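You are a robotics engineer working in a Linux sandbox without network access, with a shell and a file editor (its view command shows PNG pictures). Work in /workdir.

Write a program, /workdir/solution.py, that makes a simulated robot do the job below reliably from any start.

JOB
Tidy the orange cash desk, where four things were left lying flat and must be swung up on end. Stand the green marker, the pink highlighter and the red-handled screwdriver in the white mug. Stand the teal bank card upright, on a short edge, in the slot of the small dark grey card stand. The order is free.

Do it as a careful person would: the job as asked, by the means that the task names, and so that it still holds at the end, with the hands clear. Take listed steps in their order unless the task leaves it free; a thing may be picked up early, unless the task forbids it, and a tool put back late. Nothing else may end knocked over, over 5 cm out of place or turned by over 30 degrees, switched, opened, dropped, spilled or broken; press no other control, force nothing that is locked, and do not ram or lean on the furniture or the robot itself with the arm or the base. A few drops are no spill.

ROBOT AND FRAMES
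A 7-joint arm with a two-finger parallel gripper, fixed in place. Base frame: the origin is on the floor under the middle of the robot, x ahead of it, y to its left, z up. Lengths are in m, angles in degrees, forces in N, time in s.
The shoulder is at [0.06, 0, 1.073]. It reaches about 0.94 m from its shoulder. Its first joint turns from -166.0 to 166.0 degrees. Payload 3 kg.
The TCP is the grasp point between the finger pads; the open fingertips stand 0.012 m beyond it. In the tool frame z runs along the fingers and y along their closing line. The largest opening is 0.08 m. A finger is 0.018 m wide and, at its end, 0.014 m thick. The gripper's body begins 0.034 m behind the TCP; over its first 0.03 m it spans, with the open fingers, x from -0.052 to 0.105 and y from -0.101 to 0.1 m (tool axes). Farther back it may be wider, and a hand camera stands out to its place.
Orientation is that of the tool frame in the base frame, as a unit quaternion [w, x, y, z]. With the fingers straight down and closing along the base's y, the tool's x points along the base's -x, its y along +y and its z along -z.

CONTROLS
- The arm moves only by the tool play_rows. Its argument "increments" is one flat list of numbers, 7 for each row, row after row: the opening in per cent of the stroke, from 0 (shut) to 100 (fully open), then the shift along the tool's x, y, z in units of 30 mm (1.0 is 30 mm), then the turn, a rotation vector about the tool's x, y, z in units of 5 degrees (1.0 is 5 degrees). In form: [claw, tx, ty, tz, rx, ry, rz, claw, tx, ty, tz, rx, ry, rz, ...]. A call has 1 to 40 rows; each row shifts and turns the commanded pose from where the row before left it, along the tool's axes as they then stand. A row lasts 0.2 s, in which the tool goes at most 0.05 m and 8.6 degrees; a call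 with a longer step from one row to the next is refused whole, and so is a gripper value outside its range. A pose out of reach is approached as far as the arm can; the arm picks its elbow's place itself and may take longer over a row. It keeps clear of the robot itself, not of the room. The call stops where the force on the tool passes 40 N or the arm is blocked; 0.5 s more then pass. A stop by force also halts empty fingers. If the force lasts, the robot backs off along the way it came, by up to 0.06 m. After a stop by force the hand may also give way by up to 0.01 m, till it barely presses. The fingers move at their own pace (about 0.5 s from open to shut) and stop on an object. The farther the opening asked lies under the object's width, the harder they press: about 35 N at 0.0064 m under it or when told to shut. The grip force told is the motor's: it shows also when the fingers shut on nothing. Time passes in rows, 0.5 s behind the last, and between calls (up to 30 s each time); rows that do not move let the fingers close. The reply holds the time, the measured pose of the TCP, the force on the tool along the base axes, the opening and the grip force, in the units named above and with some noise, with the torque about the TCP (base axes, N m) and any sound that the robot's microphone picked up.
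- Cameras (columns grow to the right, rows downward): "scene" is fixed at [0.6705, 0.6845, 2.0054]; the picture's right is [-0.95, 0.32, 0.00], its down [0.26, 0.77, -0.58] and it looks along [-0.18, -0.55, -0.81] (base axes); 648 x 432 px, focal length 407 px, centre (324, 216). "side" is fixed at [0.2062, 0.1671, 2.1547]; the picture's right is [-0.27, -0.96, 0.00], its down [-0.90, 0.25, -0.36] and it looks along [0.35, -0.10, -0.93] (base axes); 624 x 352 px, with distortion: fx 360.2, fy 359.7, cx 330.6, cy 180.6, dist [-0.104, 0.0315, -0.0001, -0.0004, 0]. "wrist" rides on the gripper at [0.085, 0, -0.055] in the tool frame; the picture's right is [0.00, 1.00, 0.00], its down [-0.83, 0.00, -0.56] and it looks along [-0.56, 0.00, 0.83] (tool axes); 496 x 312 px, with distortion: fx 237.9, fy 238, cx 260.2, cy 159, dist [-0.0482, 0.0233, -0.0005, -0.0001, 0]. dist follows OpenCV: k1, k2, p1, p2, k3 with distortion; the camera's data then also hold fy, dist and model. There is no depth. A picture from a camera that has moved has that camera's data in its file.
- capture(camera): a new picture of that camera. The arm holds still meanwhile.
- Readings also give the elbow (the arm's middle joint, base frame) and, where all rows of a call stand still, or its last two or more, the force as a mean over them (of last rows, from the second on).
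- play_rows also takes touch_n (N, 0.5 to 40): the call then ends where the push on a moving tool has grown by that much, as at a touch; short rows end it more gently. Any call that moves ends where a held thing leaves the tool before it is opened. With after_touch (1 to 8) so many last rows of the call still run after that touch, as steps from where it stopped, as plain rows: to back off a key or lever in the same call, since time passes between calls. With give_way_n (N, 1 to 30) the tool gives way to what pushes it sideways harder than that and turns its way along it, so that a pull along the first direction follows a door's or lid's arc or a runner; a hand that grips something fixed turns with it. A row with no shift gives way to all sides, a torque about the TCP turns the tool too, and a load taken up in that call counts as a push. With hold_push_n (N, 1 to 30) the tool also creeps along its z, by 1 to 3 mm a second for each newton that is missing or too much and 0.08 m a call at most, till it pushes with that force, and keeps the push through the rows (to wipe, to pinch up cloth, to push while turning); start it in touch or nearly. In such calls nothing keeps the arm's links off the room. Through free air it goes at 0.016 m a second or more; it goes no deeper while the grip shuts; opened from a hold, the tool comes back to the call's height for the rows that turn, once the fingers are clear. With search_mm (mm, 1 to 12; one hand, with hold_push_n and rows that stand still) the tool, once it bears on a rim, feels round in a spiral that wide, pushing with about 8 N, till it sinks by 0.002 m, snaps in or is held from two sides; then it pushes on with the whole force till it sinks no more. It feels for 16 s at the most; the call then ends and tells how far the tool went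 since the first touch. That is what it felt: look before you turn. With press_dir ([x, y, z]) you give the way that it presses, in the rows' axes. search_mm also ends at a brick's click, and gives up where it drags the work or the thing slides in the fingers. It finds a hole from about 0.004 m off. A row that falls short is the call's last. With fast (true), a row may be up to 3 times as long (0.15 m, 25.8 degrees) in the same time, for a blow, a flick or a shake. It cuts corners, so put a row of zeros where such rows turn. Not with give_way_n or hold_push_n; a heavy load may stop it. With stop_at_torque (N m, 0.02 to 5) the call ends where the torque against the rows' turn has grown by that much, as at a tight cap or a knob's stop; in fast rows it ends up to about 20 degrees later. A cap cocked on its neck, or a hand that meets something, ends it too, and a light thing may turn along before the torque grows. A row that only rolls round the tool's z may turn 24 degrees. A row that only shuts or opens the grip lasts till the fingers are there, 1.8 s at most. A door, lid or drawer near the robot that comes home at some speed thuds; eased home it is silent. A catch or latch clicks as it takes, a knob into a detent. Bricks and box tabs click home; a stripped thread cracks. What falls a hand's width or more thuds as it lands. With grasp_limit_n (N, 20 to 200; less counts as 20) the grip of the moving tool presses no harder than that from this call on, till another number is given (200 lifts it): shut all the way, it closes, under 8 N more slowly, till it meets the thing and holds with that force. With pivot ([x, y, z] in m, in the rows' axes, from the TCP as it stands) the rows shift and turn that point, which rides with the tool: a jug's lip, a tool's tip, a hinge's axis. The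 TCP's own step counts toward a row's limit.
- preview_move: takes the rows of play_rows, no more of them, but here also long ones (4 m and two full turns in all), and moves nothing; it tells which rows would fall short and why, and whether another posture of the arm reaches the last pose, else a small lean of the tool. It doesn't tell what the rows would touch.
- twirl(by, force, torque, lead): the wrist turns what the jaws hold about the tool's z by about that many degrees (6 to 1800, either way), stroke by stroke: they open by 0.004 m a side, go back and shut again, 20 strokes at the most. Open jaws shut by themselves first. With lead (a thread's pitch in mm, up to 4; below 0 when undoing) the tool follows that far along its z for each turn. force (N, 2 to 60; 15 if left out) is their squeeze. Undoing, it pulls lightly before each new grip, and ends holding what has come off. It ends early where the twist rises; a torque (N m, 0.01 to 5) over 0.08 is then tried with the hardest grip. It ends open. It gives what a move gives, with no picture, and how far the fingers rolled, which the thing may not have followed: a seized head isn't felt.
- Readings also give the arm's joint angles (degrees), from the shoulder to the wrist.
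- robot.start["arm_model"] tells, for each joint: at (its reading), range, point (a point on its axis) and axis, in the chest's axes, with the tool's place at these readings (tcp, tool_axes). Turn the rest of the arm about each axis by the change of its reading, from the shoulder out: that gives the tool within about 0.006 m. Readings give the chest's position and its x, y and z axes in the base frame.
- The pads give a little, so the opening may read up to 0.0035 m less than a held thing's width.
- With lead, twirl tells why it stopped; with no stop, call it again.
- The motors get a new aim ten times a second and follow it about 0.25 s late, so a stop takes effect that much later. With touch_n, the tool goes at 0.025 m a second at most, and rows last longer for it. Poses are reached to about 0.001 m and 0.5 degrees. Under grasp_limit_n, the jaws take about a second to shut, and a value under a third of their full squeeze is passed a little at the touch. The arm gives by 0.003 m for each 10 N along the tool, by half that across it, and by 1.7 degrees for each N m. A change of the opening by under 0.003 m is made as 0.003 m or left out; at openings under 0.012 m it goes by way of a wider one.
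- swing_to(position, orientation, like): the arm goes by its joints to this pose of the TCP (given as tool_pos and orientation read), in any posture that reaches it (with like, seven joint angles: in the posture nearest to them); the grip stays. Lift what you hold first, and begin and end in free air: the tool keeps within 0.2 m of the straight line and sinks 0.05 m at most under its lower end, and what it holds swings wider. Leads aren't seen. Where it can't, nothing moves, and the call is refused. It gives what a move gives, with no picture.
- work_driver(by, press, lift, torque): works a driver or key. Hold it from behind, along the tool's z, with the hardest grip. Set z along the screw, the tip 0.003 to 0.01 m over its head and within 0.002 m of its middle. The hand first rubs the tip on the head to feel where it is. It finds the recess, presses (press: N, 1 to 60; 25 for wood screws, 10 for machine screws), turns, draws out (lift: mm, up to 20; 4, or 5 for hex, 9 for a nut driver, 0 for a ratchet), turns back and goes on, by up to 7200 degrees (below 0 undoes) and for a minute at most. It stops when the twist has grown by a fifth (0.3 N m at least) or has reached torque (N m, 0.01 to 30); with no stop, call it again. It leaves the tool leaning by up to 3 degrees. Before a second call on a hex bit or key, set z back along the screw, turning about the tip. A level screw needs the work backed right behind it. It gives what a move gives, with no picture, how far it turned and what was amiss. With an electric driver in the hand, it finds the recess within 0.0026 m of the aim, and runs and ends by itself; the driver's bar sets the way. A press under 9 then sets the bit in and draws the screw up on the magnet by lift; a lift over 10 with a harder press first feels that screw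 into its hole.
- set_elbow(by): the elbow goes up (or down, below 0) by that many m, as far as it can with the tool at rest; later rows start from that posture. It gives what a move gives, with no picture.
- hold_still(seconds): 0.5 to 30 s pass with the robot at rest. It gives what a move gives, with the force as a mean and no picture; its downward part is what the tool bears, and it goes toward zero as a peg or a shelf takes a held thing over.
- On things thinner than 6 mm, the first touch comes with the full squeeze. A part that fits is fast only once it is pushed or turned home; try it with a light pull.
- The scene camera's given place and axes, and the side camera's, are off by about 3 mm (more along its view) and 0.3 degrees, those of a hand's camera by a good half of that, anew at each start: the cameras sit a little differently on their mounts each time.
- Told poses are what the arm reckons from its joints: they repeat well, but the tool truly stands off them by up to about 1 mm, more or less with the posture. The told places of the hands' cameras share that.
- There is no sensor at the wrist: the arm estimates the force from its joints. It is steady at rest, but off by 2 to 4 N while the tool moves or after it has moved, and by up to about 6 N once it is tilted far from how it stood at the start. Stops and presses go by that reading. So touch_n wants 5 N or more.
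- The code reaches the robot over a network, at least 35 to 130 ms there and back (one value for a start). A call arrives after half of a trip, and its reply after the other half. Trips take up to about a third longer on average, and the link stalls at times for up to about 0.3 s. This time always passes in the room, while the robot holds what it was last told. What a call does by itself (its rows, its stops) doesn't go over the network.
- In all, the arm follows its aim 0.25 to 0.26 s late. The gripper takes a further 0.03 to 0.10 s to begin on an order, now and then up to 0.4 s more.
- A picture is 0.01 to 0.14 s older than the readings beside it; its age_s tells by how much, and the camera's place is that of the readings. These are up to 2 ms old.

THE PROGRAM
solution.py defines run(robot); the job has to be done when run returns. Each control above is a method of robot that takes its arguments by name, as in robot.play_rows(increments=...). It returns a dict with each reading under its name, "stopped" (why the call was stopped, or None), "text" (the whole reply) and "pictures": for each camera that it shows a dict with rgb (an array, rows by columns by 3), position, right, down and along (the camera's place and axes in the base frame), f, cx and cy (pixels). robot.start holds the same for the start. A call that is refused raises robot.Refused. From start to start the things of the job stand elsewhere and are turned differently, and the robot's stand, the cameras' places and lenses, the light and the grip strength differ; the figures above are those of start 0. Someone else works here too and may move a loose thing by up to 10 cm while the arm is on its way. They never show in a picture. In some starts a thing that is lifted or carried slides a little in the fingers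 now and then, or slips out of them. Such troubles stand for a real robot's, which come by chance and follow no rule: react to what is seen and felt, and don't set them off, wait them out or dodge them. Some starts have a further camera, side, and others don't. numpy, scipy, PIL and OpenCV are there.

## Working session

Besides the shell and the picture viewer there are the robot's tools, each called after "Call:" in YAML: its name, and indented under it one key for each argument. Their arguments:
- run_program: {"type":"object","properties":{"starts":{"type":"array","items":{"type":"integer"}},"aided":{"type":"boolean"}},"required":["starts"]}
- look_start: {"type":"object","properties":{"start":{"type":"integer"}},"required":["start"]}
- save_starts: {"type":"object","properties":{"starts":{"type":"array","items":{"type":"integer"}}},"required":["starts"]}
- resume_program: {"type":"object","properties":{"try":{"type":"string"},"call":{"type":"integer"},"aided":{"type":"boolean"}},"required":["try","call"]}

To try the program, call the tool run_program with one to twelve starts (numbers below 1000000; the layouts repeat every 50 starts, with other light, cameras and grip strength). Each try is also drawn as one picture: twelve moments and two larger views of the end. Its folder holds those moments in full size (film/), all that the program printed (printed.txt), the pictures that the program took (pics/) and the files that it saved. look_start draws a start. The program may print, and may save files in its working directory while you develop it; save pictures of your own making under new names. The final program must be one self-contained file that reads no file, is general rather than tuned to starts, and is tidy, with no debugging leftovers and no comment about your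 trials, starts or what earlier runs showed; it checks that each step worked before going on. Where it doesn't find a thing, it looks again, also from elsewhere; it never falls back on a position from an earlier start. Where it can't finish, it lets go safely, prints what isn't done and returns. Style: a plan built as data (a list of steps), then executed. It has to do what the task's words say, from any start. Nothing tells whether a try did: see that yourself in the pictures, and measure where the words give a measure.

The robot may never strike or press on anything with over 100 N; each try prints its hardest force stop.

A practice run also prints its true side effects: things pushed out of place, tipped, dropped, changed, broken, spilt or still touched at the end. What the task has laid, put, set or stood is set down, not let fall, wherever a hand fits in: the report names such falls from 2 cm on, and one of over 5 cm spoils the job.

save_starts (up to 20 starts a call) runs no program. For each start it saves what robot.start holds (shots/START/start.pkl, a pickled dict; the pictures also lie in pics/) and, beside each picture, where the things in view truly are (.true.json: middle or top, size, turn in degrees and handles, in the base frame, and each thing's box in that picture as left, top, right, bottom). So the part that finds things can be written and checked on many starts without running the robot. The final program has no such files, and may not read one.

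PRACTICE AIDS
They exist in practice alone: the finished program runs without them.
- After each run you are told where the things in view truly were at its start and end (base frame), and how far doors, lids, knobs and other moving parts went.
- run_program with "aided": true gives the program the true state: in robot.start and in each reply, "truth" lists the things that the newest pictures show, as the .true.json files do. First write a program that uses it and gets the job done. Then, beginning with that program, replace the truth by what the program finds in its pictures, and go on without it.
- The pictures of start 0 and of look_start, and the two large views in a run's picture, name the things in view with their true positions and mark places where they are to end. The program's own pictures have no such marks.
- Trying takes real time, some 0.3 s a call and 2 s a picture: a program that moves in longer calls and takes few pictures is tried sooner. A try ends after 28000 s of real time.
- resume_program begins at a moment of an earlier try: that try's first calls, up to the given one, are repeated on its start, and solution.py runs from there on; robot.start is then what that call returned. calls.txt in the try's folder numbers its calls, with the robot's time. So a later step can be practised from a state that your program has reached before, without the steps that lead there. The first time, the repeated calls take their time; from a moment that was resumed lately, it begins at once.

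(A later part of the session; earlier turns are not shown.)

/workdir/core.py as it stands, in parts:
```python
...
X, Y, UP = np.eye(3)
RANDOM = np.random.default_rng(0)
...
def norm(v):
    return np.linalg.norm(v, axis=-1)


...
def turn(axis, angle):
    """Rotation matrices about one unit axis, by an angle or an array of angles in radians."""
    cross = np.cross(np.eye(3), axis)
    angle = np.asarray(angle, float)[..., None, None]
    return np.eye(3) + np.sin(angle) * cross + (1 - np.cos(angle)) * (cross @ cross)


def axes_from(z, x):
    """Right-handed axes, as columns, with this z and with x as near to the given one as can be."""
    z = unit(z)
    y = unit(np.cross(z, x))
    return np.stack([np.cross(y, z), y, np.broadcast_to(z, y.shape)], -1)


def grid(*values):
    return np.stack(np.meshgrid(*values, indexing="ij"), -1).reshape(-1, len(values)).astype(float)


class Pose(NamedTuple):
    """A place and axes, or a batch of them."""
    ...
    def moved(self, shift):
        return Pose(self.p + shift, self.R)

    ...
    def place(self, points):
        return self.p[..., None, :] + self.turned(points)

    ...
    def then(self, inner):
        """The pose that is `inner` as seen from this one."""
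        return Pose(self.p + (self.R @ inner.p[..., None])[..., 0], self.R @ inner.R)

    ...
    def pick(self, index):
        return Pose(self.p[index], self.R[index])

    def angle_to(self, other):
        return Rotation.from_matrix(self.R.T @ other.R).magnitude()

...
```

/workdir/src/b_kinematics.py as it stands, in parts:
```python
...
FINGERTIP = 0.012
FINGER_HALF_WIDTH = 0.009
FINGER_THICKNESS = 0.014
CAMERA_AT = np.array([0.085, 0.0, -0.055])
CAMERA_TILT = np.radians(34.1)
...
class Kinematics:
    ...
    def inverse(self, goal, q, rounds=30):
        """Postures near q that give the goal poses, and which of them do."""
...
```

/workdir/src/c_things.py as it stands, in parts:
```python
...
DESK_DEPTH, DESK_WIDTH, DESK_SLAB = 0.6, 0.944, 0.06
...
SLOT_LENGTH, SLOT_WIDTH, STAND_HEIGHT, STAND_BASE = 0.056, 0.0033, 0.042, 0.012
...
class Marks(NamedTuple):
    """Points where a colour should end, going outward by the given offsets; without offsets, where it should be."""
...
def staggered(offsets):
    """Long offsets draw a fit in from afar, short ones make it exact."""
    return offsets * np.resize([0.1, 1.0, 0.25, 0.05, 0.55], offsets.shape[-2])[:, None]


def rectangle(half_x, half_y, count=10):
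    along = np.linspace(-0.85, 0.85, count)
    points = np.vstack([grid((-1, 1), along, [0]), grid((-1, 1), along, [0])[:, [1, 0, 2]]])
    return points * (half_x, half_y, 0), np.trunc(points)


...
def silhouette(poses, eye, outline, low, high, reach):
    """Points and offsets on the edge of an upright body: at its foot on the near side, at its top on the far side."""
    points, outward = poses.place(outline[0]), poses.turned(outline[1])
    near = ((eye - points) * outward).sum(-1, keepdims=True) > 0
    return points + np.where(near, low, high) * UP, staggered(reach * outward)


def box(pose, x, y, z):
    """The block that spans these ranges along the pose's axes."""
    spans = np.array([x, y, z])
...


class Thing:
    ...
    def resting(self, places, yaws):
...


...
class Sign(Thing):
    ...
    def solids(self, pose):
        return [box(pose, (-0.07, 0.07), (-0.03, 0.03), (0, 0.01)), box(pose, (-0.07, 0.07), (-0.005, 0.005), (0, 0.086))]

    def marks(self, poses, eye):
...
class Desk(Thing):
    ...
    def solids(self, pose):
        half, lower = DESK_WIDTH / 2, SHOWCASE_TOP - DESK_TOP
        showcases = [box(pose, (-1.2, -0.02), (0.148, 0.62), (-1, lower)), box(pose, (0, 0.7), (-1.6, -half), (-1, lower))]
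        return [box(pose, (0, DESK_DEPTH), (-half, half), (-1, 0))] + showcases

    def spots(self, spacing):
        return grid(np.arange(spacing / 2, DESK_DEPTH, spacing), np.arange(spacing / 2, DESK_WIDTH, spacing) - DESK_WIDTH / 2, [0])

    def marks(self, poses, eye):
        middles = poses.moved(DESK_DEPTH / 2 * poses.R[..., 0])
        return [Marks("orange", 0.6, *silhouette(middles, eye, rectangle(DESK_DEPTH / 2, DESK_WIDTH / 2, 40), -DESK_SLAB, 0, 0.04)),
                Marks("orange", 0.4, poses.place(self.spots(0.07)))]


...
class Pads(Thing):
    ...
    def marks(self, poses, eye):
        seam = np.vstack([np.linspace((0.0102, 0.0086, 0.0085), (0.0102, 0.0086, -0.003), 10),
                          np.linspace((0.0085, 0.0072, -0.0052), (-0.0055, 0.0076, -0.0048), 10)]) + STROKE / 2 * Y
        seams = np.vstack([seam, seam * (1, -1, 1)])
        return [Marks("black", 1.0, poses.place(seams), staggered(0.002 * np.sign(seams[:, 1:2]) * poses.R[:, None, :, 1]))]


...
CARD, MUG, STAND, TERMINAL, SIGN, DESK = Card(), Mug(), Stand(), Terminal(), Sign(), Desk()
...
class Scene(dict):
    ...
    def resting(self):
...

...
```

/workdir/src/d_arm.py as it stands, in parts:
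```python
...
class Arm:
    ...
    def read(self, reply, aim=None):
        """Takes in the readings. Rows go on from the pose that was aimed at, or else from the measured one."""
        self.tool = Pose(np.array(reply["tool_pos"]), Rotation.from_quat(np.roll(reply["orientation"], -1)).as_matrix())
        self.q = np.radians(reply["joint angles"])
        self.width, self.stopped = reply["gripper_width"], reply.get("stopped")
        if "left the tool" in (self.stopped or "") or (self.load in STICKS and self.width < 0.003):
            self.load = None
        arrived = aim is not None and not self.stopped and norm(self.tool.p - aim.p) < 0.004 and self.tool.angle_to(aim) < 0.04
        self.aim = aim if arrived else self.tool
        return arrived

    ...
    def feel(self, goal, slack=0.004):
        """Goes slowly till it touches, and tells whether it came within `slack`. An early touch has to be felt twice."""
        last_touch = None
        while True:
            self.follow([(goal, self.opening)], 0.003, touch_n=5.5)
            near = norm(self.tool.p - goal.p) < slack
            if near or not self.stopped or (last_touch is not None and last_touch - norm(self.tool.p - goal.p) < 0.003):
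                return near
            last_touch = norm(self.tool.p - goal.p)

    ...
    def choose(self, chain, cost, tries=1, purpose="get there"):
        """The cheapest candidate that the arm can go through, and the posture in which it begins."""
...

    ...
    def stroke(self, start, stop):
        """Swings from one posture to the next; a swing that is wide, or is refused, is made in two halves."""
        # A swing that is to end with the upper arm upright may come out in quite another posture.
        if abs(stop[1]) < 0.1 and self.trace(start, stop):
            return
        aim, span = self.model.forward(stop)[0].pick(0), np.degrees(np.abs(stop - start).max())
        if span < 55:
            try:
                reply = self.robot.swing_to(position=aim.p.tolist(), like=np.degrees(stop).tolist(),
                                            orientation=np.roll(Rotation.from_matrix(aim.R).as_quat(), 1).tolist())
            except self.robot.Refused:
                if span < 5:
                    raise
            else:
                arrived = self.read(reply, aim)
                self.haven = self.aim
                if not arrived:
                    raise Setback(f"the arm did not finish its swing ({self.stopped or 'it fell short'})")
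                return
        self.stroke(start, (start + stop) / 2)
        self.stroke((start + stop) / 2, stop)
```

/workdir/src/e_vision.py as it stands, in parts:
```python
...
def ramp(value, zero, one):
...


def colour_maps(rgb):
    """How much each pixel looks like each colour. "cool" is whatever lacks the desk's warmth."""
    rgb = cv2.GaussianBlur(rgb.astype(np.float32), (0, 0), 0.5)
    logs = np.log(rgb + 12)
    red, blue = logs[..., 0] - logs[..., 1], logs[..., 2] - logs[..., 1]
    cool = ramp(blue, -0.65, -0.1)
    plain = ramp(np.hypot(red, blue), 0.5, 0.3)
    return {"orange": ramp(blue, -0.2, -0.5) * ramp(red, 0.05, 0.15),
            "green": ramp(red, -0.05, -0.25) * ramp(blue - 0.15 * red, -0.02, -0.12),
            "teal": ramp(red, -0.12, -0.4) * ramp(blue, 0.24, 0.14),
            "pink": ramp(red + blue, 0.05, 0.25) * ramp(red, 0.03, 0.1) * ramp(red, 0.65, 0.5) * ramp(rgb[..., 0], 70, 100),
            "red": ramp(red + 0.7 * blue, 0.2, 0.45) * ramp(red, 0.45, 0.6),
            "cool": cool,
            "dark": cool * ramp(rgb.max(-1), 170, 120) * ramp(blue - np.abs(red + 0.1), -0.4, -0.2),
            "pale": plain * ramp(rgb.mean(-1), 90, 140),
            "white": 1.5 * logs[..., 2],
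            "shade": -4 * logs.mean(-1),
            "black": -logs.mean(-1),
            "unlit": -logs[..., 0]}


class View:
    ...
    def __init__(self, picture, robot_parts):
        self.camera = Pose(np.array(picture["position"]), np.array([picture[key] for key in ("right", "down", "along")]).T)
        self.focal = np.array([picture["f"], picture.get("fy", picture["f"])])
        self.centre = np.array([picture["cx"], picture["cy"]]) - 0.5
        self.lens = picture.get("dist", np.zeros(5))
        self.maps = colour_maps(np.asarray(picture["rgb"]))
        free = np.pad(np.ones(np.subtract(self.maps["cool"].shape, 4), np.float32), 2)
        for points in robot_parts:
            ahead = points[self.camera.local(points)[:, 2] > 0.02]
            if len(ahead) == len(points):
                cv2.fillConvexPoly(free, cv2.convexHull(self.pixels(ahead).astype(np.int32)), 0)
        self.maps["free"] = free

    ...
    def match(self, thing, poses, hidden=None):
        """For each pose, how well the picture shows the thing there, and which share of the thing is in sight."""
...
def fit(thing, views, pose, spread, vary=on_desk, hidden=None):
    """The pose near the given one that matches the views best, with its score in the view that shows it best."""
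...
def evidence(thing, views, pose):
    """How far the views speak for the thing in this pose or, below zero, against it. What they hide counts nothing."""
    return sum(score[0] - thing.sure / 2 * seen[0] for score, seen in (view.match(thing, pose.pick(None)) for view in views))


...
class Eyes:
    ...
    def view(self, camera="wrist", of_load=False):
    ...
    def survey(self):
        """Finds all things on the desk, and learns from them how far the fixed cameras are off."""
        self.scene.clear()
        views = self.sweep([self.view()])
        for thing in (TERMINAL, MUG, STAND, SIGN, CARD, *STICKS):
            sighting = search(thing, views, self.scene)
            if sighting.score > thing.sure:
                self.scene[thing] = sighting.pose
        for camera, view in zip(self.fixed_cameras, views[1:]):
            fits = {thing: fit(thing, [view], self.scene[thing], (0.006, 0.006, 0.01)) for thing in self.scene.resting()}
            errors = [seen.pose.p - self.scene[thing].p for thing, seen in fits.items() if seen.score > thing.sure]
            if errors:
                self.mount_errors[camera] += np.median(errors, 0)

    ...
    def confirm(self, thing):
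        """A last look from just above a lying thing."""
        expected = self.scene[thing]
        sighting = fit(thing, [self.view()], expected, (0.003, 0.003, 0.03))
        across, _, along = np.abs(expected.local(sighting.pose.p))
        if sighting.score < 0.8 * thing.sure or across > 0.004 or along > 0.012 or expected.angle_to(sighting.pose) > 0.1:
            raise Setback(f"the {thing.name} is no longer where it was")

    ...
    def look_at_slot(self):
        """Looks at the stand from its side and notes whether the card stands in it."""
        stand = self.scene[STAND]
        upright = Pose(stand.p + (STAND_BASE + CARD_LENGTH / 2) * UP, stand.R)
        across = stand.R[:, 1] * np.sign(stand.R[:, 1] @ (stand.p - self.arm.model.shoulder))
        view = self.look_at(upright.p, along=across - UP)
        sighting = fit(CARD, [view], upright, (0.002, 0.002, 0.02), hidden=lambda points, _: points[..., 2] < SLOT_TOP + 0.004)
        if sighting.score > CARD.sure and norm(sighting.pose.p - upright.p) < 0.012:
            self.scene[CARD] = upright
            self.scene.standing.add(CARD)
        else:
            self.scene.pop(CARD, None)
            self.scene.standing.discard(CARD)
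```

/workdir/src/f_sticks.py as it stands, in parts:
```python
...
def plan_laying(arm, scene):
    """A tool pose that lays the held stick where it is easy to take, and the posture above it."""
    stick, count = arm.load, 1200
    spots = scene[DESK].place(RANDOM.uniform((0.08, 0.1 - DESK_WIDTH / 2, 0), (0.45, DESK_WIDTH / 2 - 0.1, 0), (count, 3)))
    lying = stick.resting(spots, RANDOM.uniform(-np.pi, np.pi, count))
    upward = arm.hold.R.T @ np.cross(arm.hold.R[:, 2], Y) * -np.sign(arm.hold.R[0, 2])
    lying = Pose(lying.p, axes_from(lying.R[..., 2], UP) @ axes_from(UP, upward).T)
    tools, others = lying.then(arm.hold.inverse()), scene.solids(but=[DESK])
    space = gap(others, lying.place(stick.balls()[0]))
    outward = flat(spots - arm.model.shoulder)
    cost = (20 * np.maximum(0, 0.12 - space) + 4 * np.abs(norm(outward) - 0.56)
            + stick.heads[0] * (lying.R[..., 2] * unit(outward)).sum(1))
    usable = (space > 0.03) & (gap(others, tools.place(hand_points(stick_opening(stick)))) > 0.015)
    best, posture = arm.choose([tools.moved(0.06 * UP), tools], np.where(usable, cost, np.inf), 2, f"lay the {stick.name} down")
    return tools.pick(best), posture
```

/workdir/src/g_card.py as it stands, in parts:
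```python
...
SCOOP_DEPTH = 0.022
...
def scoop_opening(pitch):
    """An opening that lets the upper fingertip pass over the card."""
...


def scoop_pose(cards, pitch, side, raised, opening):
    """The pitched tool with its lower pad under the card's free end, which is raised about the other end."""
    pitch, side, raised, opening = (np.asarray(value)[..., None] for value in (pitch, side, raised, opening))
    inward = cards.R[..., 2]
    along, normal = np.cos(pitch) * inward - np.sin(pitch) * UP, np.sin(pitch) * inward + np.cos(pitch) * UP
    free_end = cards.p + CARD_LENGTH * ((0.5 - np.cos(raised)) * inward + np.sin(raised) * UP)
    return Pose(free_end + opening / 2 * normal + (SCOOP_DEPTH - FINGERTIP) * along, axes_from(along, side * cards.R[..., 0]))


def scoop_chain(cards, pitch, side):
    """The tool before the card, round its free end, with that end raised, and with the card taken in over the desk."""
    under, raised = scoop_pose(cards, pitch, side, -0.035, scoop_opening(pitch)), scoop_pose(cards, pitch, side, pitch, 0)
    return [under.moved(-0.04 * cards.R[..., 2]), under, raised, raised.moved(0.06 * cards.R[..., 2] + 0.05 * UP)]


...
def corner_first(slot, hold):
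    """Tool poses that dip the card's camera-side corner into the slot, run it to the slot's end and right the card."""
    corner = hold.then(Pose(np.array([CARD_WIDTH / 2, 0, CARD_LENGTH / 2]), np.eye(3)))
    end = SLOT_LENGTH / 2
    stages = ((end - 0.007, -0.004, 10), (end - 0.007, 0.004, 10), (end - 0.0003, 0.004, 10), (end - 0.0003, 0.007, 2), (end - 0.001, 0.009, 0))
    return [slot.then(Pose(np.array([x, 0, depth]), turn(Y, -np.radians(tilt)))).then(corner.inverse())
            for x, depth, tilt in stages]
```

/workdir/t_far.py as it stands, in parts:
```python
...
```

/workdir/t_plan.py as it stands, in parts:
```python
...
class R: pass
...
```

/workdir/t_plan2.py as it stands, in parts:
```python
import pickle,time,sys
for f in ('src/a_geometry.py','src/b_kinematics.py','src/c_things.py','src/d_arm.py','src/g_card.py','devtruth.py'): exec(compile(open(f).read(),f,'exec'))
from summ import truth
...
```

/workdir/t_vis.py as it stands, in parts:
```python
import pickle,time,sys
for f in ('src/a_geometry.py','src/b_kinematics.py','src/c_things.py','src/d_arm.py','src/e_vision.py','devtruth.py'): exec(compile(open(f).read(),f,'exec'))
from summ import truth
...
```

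```bash
cd /workdir && python3 - <<'E'
def sub(p,pairs):
    s=open(p).read()
    for old,new in pairs:
        assert s.count(old)==1,(p,old)
        s=s.replace(old,new)
    open(p,'w').write(s)
sub('src/b_kinematics.py',[("FINGER_THICKNESS = 0.014\n","")])
sub('src/c_things.py',[
("(0, 0.01)), box(pose, (-0.07, 0.07), (-0.005","(0, 0.01)),\n                box(pose, (-0.07, 0.07), (-0.005"),
("(-1, lower)), box(pose, (0, 0.7)","(-1, lower)),\n                     box(pose, (0, 0.7)"),
("        return grid(np.arange(spacing / 2, DESK_DEPTH, spacing), np.arange(spacing / 2, DESK_WIDTH, spacing) - DESK_WIDTH / 2, [0])",
 "        x, y = (np.arange(spacing / 2, size, spacing) for size in (DESK_DEPTH, DESK_WIDTH))\n        return grid(x, y - DESK_WIDTH / 2, [0])"),
('''        return [Marks("orange", 0.6, *silhouette(middles, eye, rectangle(DESK_DEPTH / 2, DESK_WIDTH / 2, 40), -DESK_SLAB, 0, 0.04)),''',
 '''        outline = rectangle(DESK_DEPTH / 2, DESK_WIDTH / 2, 40)
        return [Marks("orange", 0.6, *silhouette(middles, eye, outline, -DESK_SLAB, 0, 0.04)),'''),
('''        return [Marks("black", 1.0, poses.place(seams), staggered(0.002 * np.sign(seams[:, 1:2]) * poses.R[:, None, :, 1]))]''',
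 '''        outward = np.sign(seams[:, 1:2]) * poses.R[:, None, :, 1]
        return [Marks("black", 1.0, poses.place(seams), staggered(0.002 * outward))]'''),
])
sub('src/d_arm.py',[
('''        arrived = aim is not None and not self.stopped and norm(self.tool.p - aim.p) < 0.004 and self.tool.angle_to(aim) < 0.04''',
 '''        arrived = (aim is not None and not self.stopped
                   and norm(self.tool.p - aim.p) < 0.004 and self.tool.angle_to(aim) < 0.04)'''),
("Goes slowly till it touches, and tells whether it came within `slack`. An early touch has to be felt twice.",
 "Goes slowly till it touches; tells whether it came within `slack`. An early touch has to be felt twice."),
("# A swing that is to end with the upper arm upright may come out in quite another posture.",
 "# With the upper arm upright two joints share one axis, so that a swing has no definite end posture."),
])
sub('src/e_vision.py',[
('''"pink": ramp(red + blue, 0.05, 0.25) * ramp(red, 0.03, 0.1) * ramp(red, 0.65, 0.5) * ramp(rgb[..., 0], 70, 100),''',
 '''"pink": rosy * ramp(red + blue, 0.05, 0.25) * ramp(rgb[..., 0], 70, 100),'''),
('''    plain = ramp(np.hypot(red, blue), 0.5, 0.3)
''','''    plain = ramp(np.hypot(red, blue), 0.5, 0.3)
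    rosy = ramp(red, 0.03, 0.1) * ramp(red, 0.65, 0.5)
'''),
('''        self.camera = Pose(np.array(picture["position"]), np.array([picture[key] for key in ("right", "down", "along")]).T)''',
 '''        axes = np.transpose([picture[key] for key in ("right", "down", "along")])
        self.camera = Pose(np.array(picture["position"]), axes)'''),
('''    return sum(score[0] - thing.sure / 2 * seen[0] for score, seen in (view.match(thing, pose.pick(None)) for view in views))''',
 '''    matches = [view.match(thing, pose.pick(None)) for view in views]
    return sum(score[0] - thing.sure / 2 * seen[0] for score, seen in matches)'''),
('''            fits = {thing: fit(thing, [view], self.scene[thing], (0.006, 0.006, 0.01)) for thing in self.scene.resting()}''',
 '''            fits = {thing: fit(thing, [view], self.scene[thing], (0.006, 0.006, 0.01))
                    for thing in self.scene.resting()}'''),
('''        if sighting.score < 0.8 * thing.sure or across > 0.004 or along > 0.012 or expected.angle_to(sighting.pose) > 0.1:''',
 '''        turned = expected.angle_to(sighting.pose)
        if sighting.score < 0.8 * thing.sure or across > 0.004 or along > 0.012 or turned > 0.1:'''),
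('''(0.002, 0.002, 0.02), hidden=lambda points''','''(0.002, 0.002, 0.02),
                       hidden=lambda points'''),
])
sub('src/f_sticks.py',[
('''    spots = scene[DESK].place(RANDOM.uniform((0.08, 0.1 - DESK_WIDTH / 2, 0), (0.45, DESK_WIDTH / 2 - 0.1, 0), (count, 3)))''',
 '''    spots = scene[DESK].place(RANDOM.uniform((0.08, -aside, 0), (0.45, aside, 0), (count, 3)))'''),
("    stick, count = arm.load, 1200\n","    stick, count, aside = arm.load, 1200, DESK_WIDTH / 2 - 0.1\n"),
('''    best, posture = arm.choose([tools.moved(0.06 * UP), tools], np.where(usable, cost, np.inf), 2, f"lay''',
 '''    chain = [tools.moved(0.06 * UP), tools]
    best, posture = arm.choose(chain, np.where(usable, cost, np.inf), 2, f"lay'''),
])
sub('src/g_card.py',[
('''(SCOOP_DEPTH - FINGERTIP) * along, axes_from(along''','''(SCOOP_DEPTH - FINGERTIP) * along,
                axes_from(along'''),
('''    under, raised = scoop_pose(cards, pitch, side, -0.035, scoop_opening(pitch)), scoop_pose(cards, pitch, side, pitch, 0)''',
 '''    under = scoop_pose(cards, pitch, side, -0.035, scoop_opening(pitch))
    raised = scoop_pose(cards, pitch, side, pitch, 0)'''),
('''    end = SLOT_LENGTH / 2
    stages = ((end - 0.007, -0.004, 10), (end - 0.007, 0.004, 10), (end - 0.0003, 0.004, 10), (end - 0.0003, 0.007, 2), (end - 0.001, 0.009, 0))
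    return [slot.then(Pose(np.array([x, 0, depth]), turn(Y, -np.radians(tilt)))).then(corner.inverse())
            for x, depth, tilt in stages]''',
 '''    end = slot.moved(SLOT_LENGTH / 2 * slot.R[:, 0])
    stages = ((0.007, -0.004, 10), (0.007, 0.004, 10), (0.0003, 0.004, 10), (0.0003, 0.007, 2), (0.001, 0.009, 0))
    return [end.then(Pose(np.array([-short, 0, depth]), turn(Y, -np.radians(tilt)))).then(corner.inverse())
            for short, depth, tilt in stages]'''),
])
E
awk 'length>120 {print FILENAME":"FNR": "$0}' src/*.py; ./build.sh; for i in 0 5 17; do python3 t_far.py $i; done
```

```text
1782 core.py
0.86 tilt 20 n[1577, 1589, 1686, 1114] side 0.5 7s | tilt 20 n[1100, 1245, 1066, 762] side 0.0 6s | tilt -10 n[607, 666, 481, 298] side -1.0 5s
0.89 tilt 20 n[1065, 1021, 1287, 609] side -0.0 5s | tilt 20 n[627, 743, 713, 334] side -0.3 4s | tilt -1 n[281, 271, 134, 109] side -1.0 4s
0.91 tilt 20 n[704, 712, 722, 276] side -0.2 5s | tilt 20 n[351, 502, 482, 127] side -0.7 4s | tilt -20 n[4, 5, 6, 2] side -0.9 3s
0.93 tilt 30 n[359, 280, 603, 128] side -0.9 7s | FAIL
0.95 tilt 30 n[163, 74, 249, 4] side -1.0 6s | FAIL
0.86 tilt 20 n[1596, 1631, 1738, 1180] side 0.5 7s | tilt 20 n[1002, 1099, 984, 681] side 0.0 6s | tilt -20 n[650, 702, 775, 489] side -1.0 6s
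0.89 tilt 20 n[1046, 993, 1123, 639] side 0.1 7s | tilt 20 n[622, 741, 631, 314] side -0.2 6s | tilt -1 n[239, 237, 120, 103] side -0.9 5s
0.91 tilt 20 n[725, 662, 585, 260] side -0.3 7s | tilt -1 n[131, 149, 127, 53] side -0.5 5s | tilt 30 n[16, 22, 24, 14] side -1.0 4s
0.93 tilt 30 n[307, 241, 446, 116] side -0.8 7s | FAIL
0.95 tilt 38 n[98, 27, 60, 10] side -1.0 8s | FAIL
0.86 tilt 20 n[1628, 1621, 1809, 1181] side 0.5 6s | tilt 20 n[1060, 1130, 982, 700] side -0.1 4s | tilt -10 n[527, 632, 498, 253] side -0.9 4s
0.89 tilt 20 n[1037, 1041, 1274, 633] side -0.1 5s | tilt 20 n[487, 577, 505, 238] side -0.4 4s | tilt -1 n[101, 87, 55, 43] side -0.9 3s
0.91 tilt 20 n[728, 718, 692, 273] side -0.4 5s | tilt 30 n[131, 212, 378, 98] side -0.5 4s | tilt 10 n[3, 2, 4, 1] side -0.8 3s
0.93 tilt 30 n[356, 277, 597, 140] side -0.9 7s | FAIL
0.95 FAIL
```

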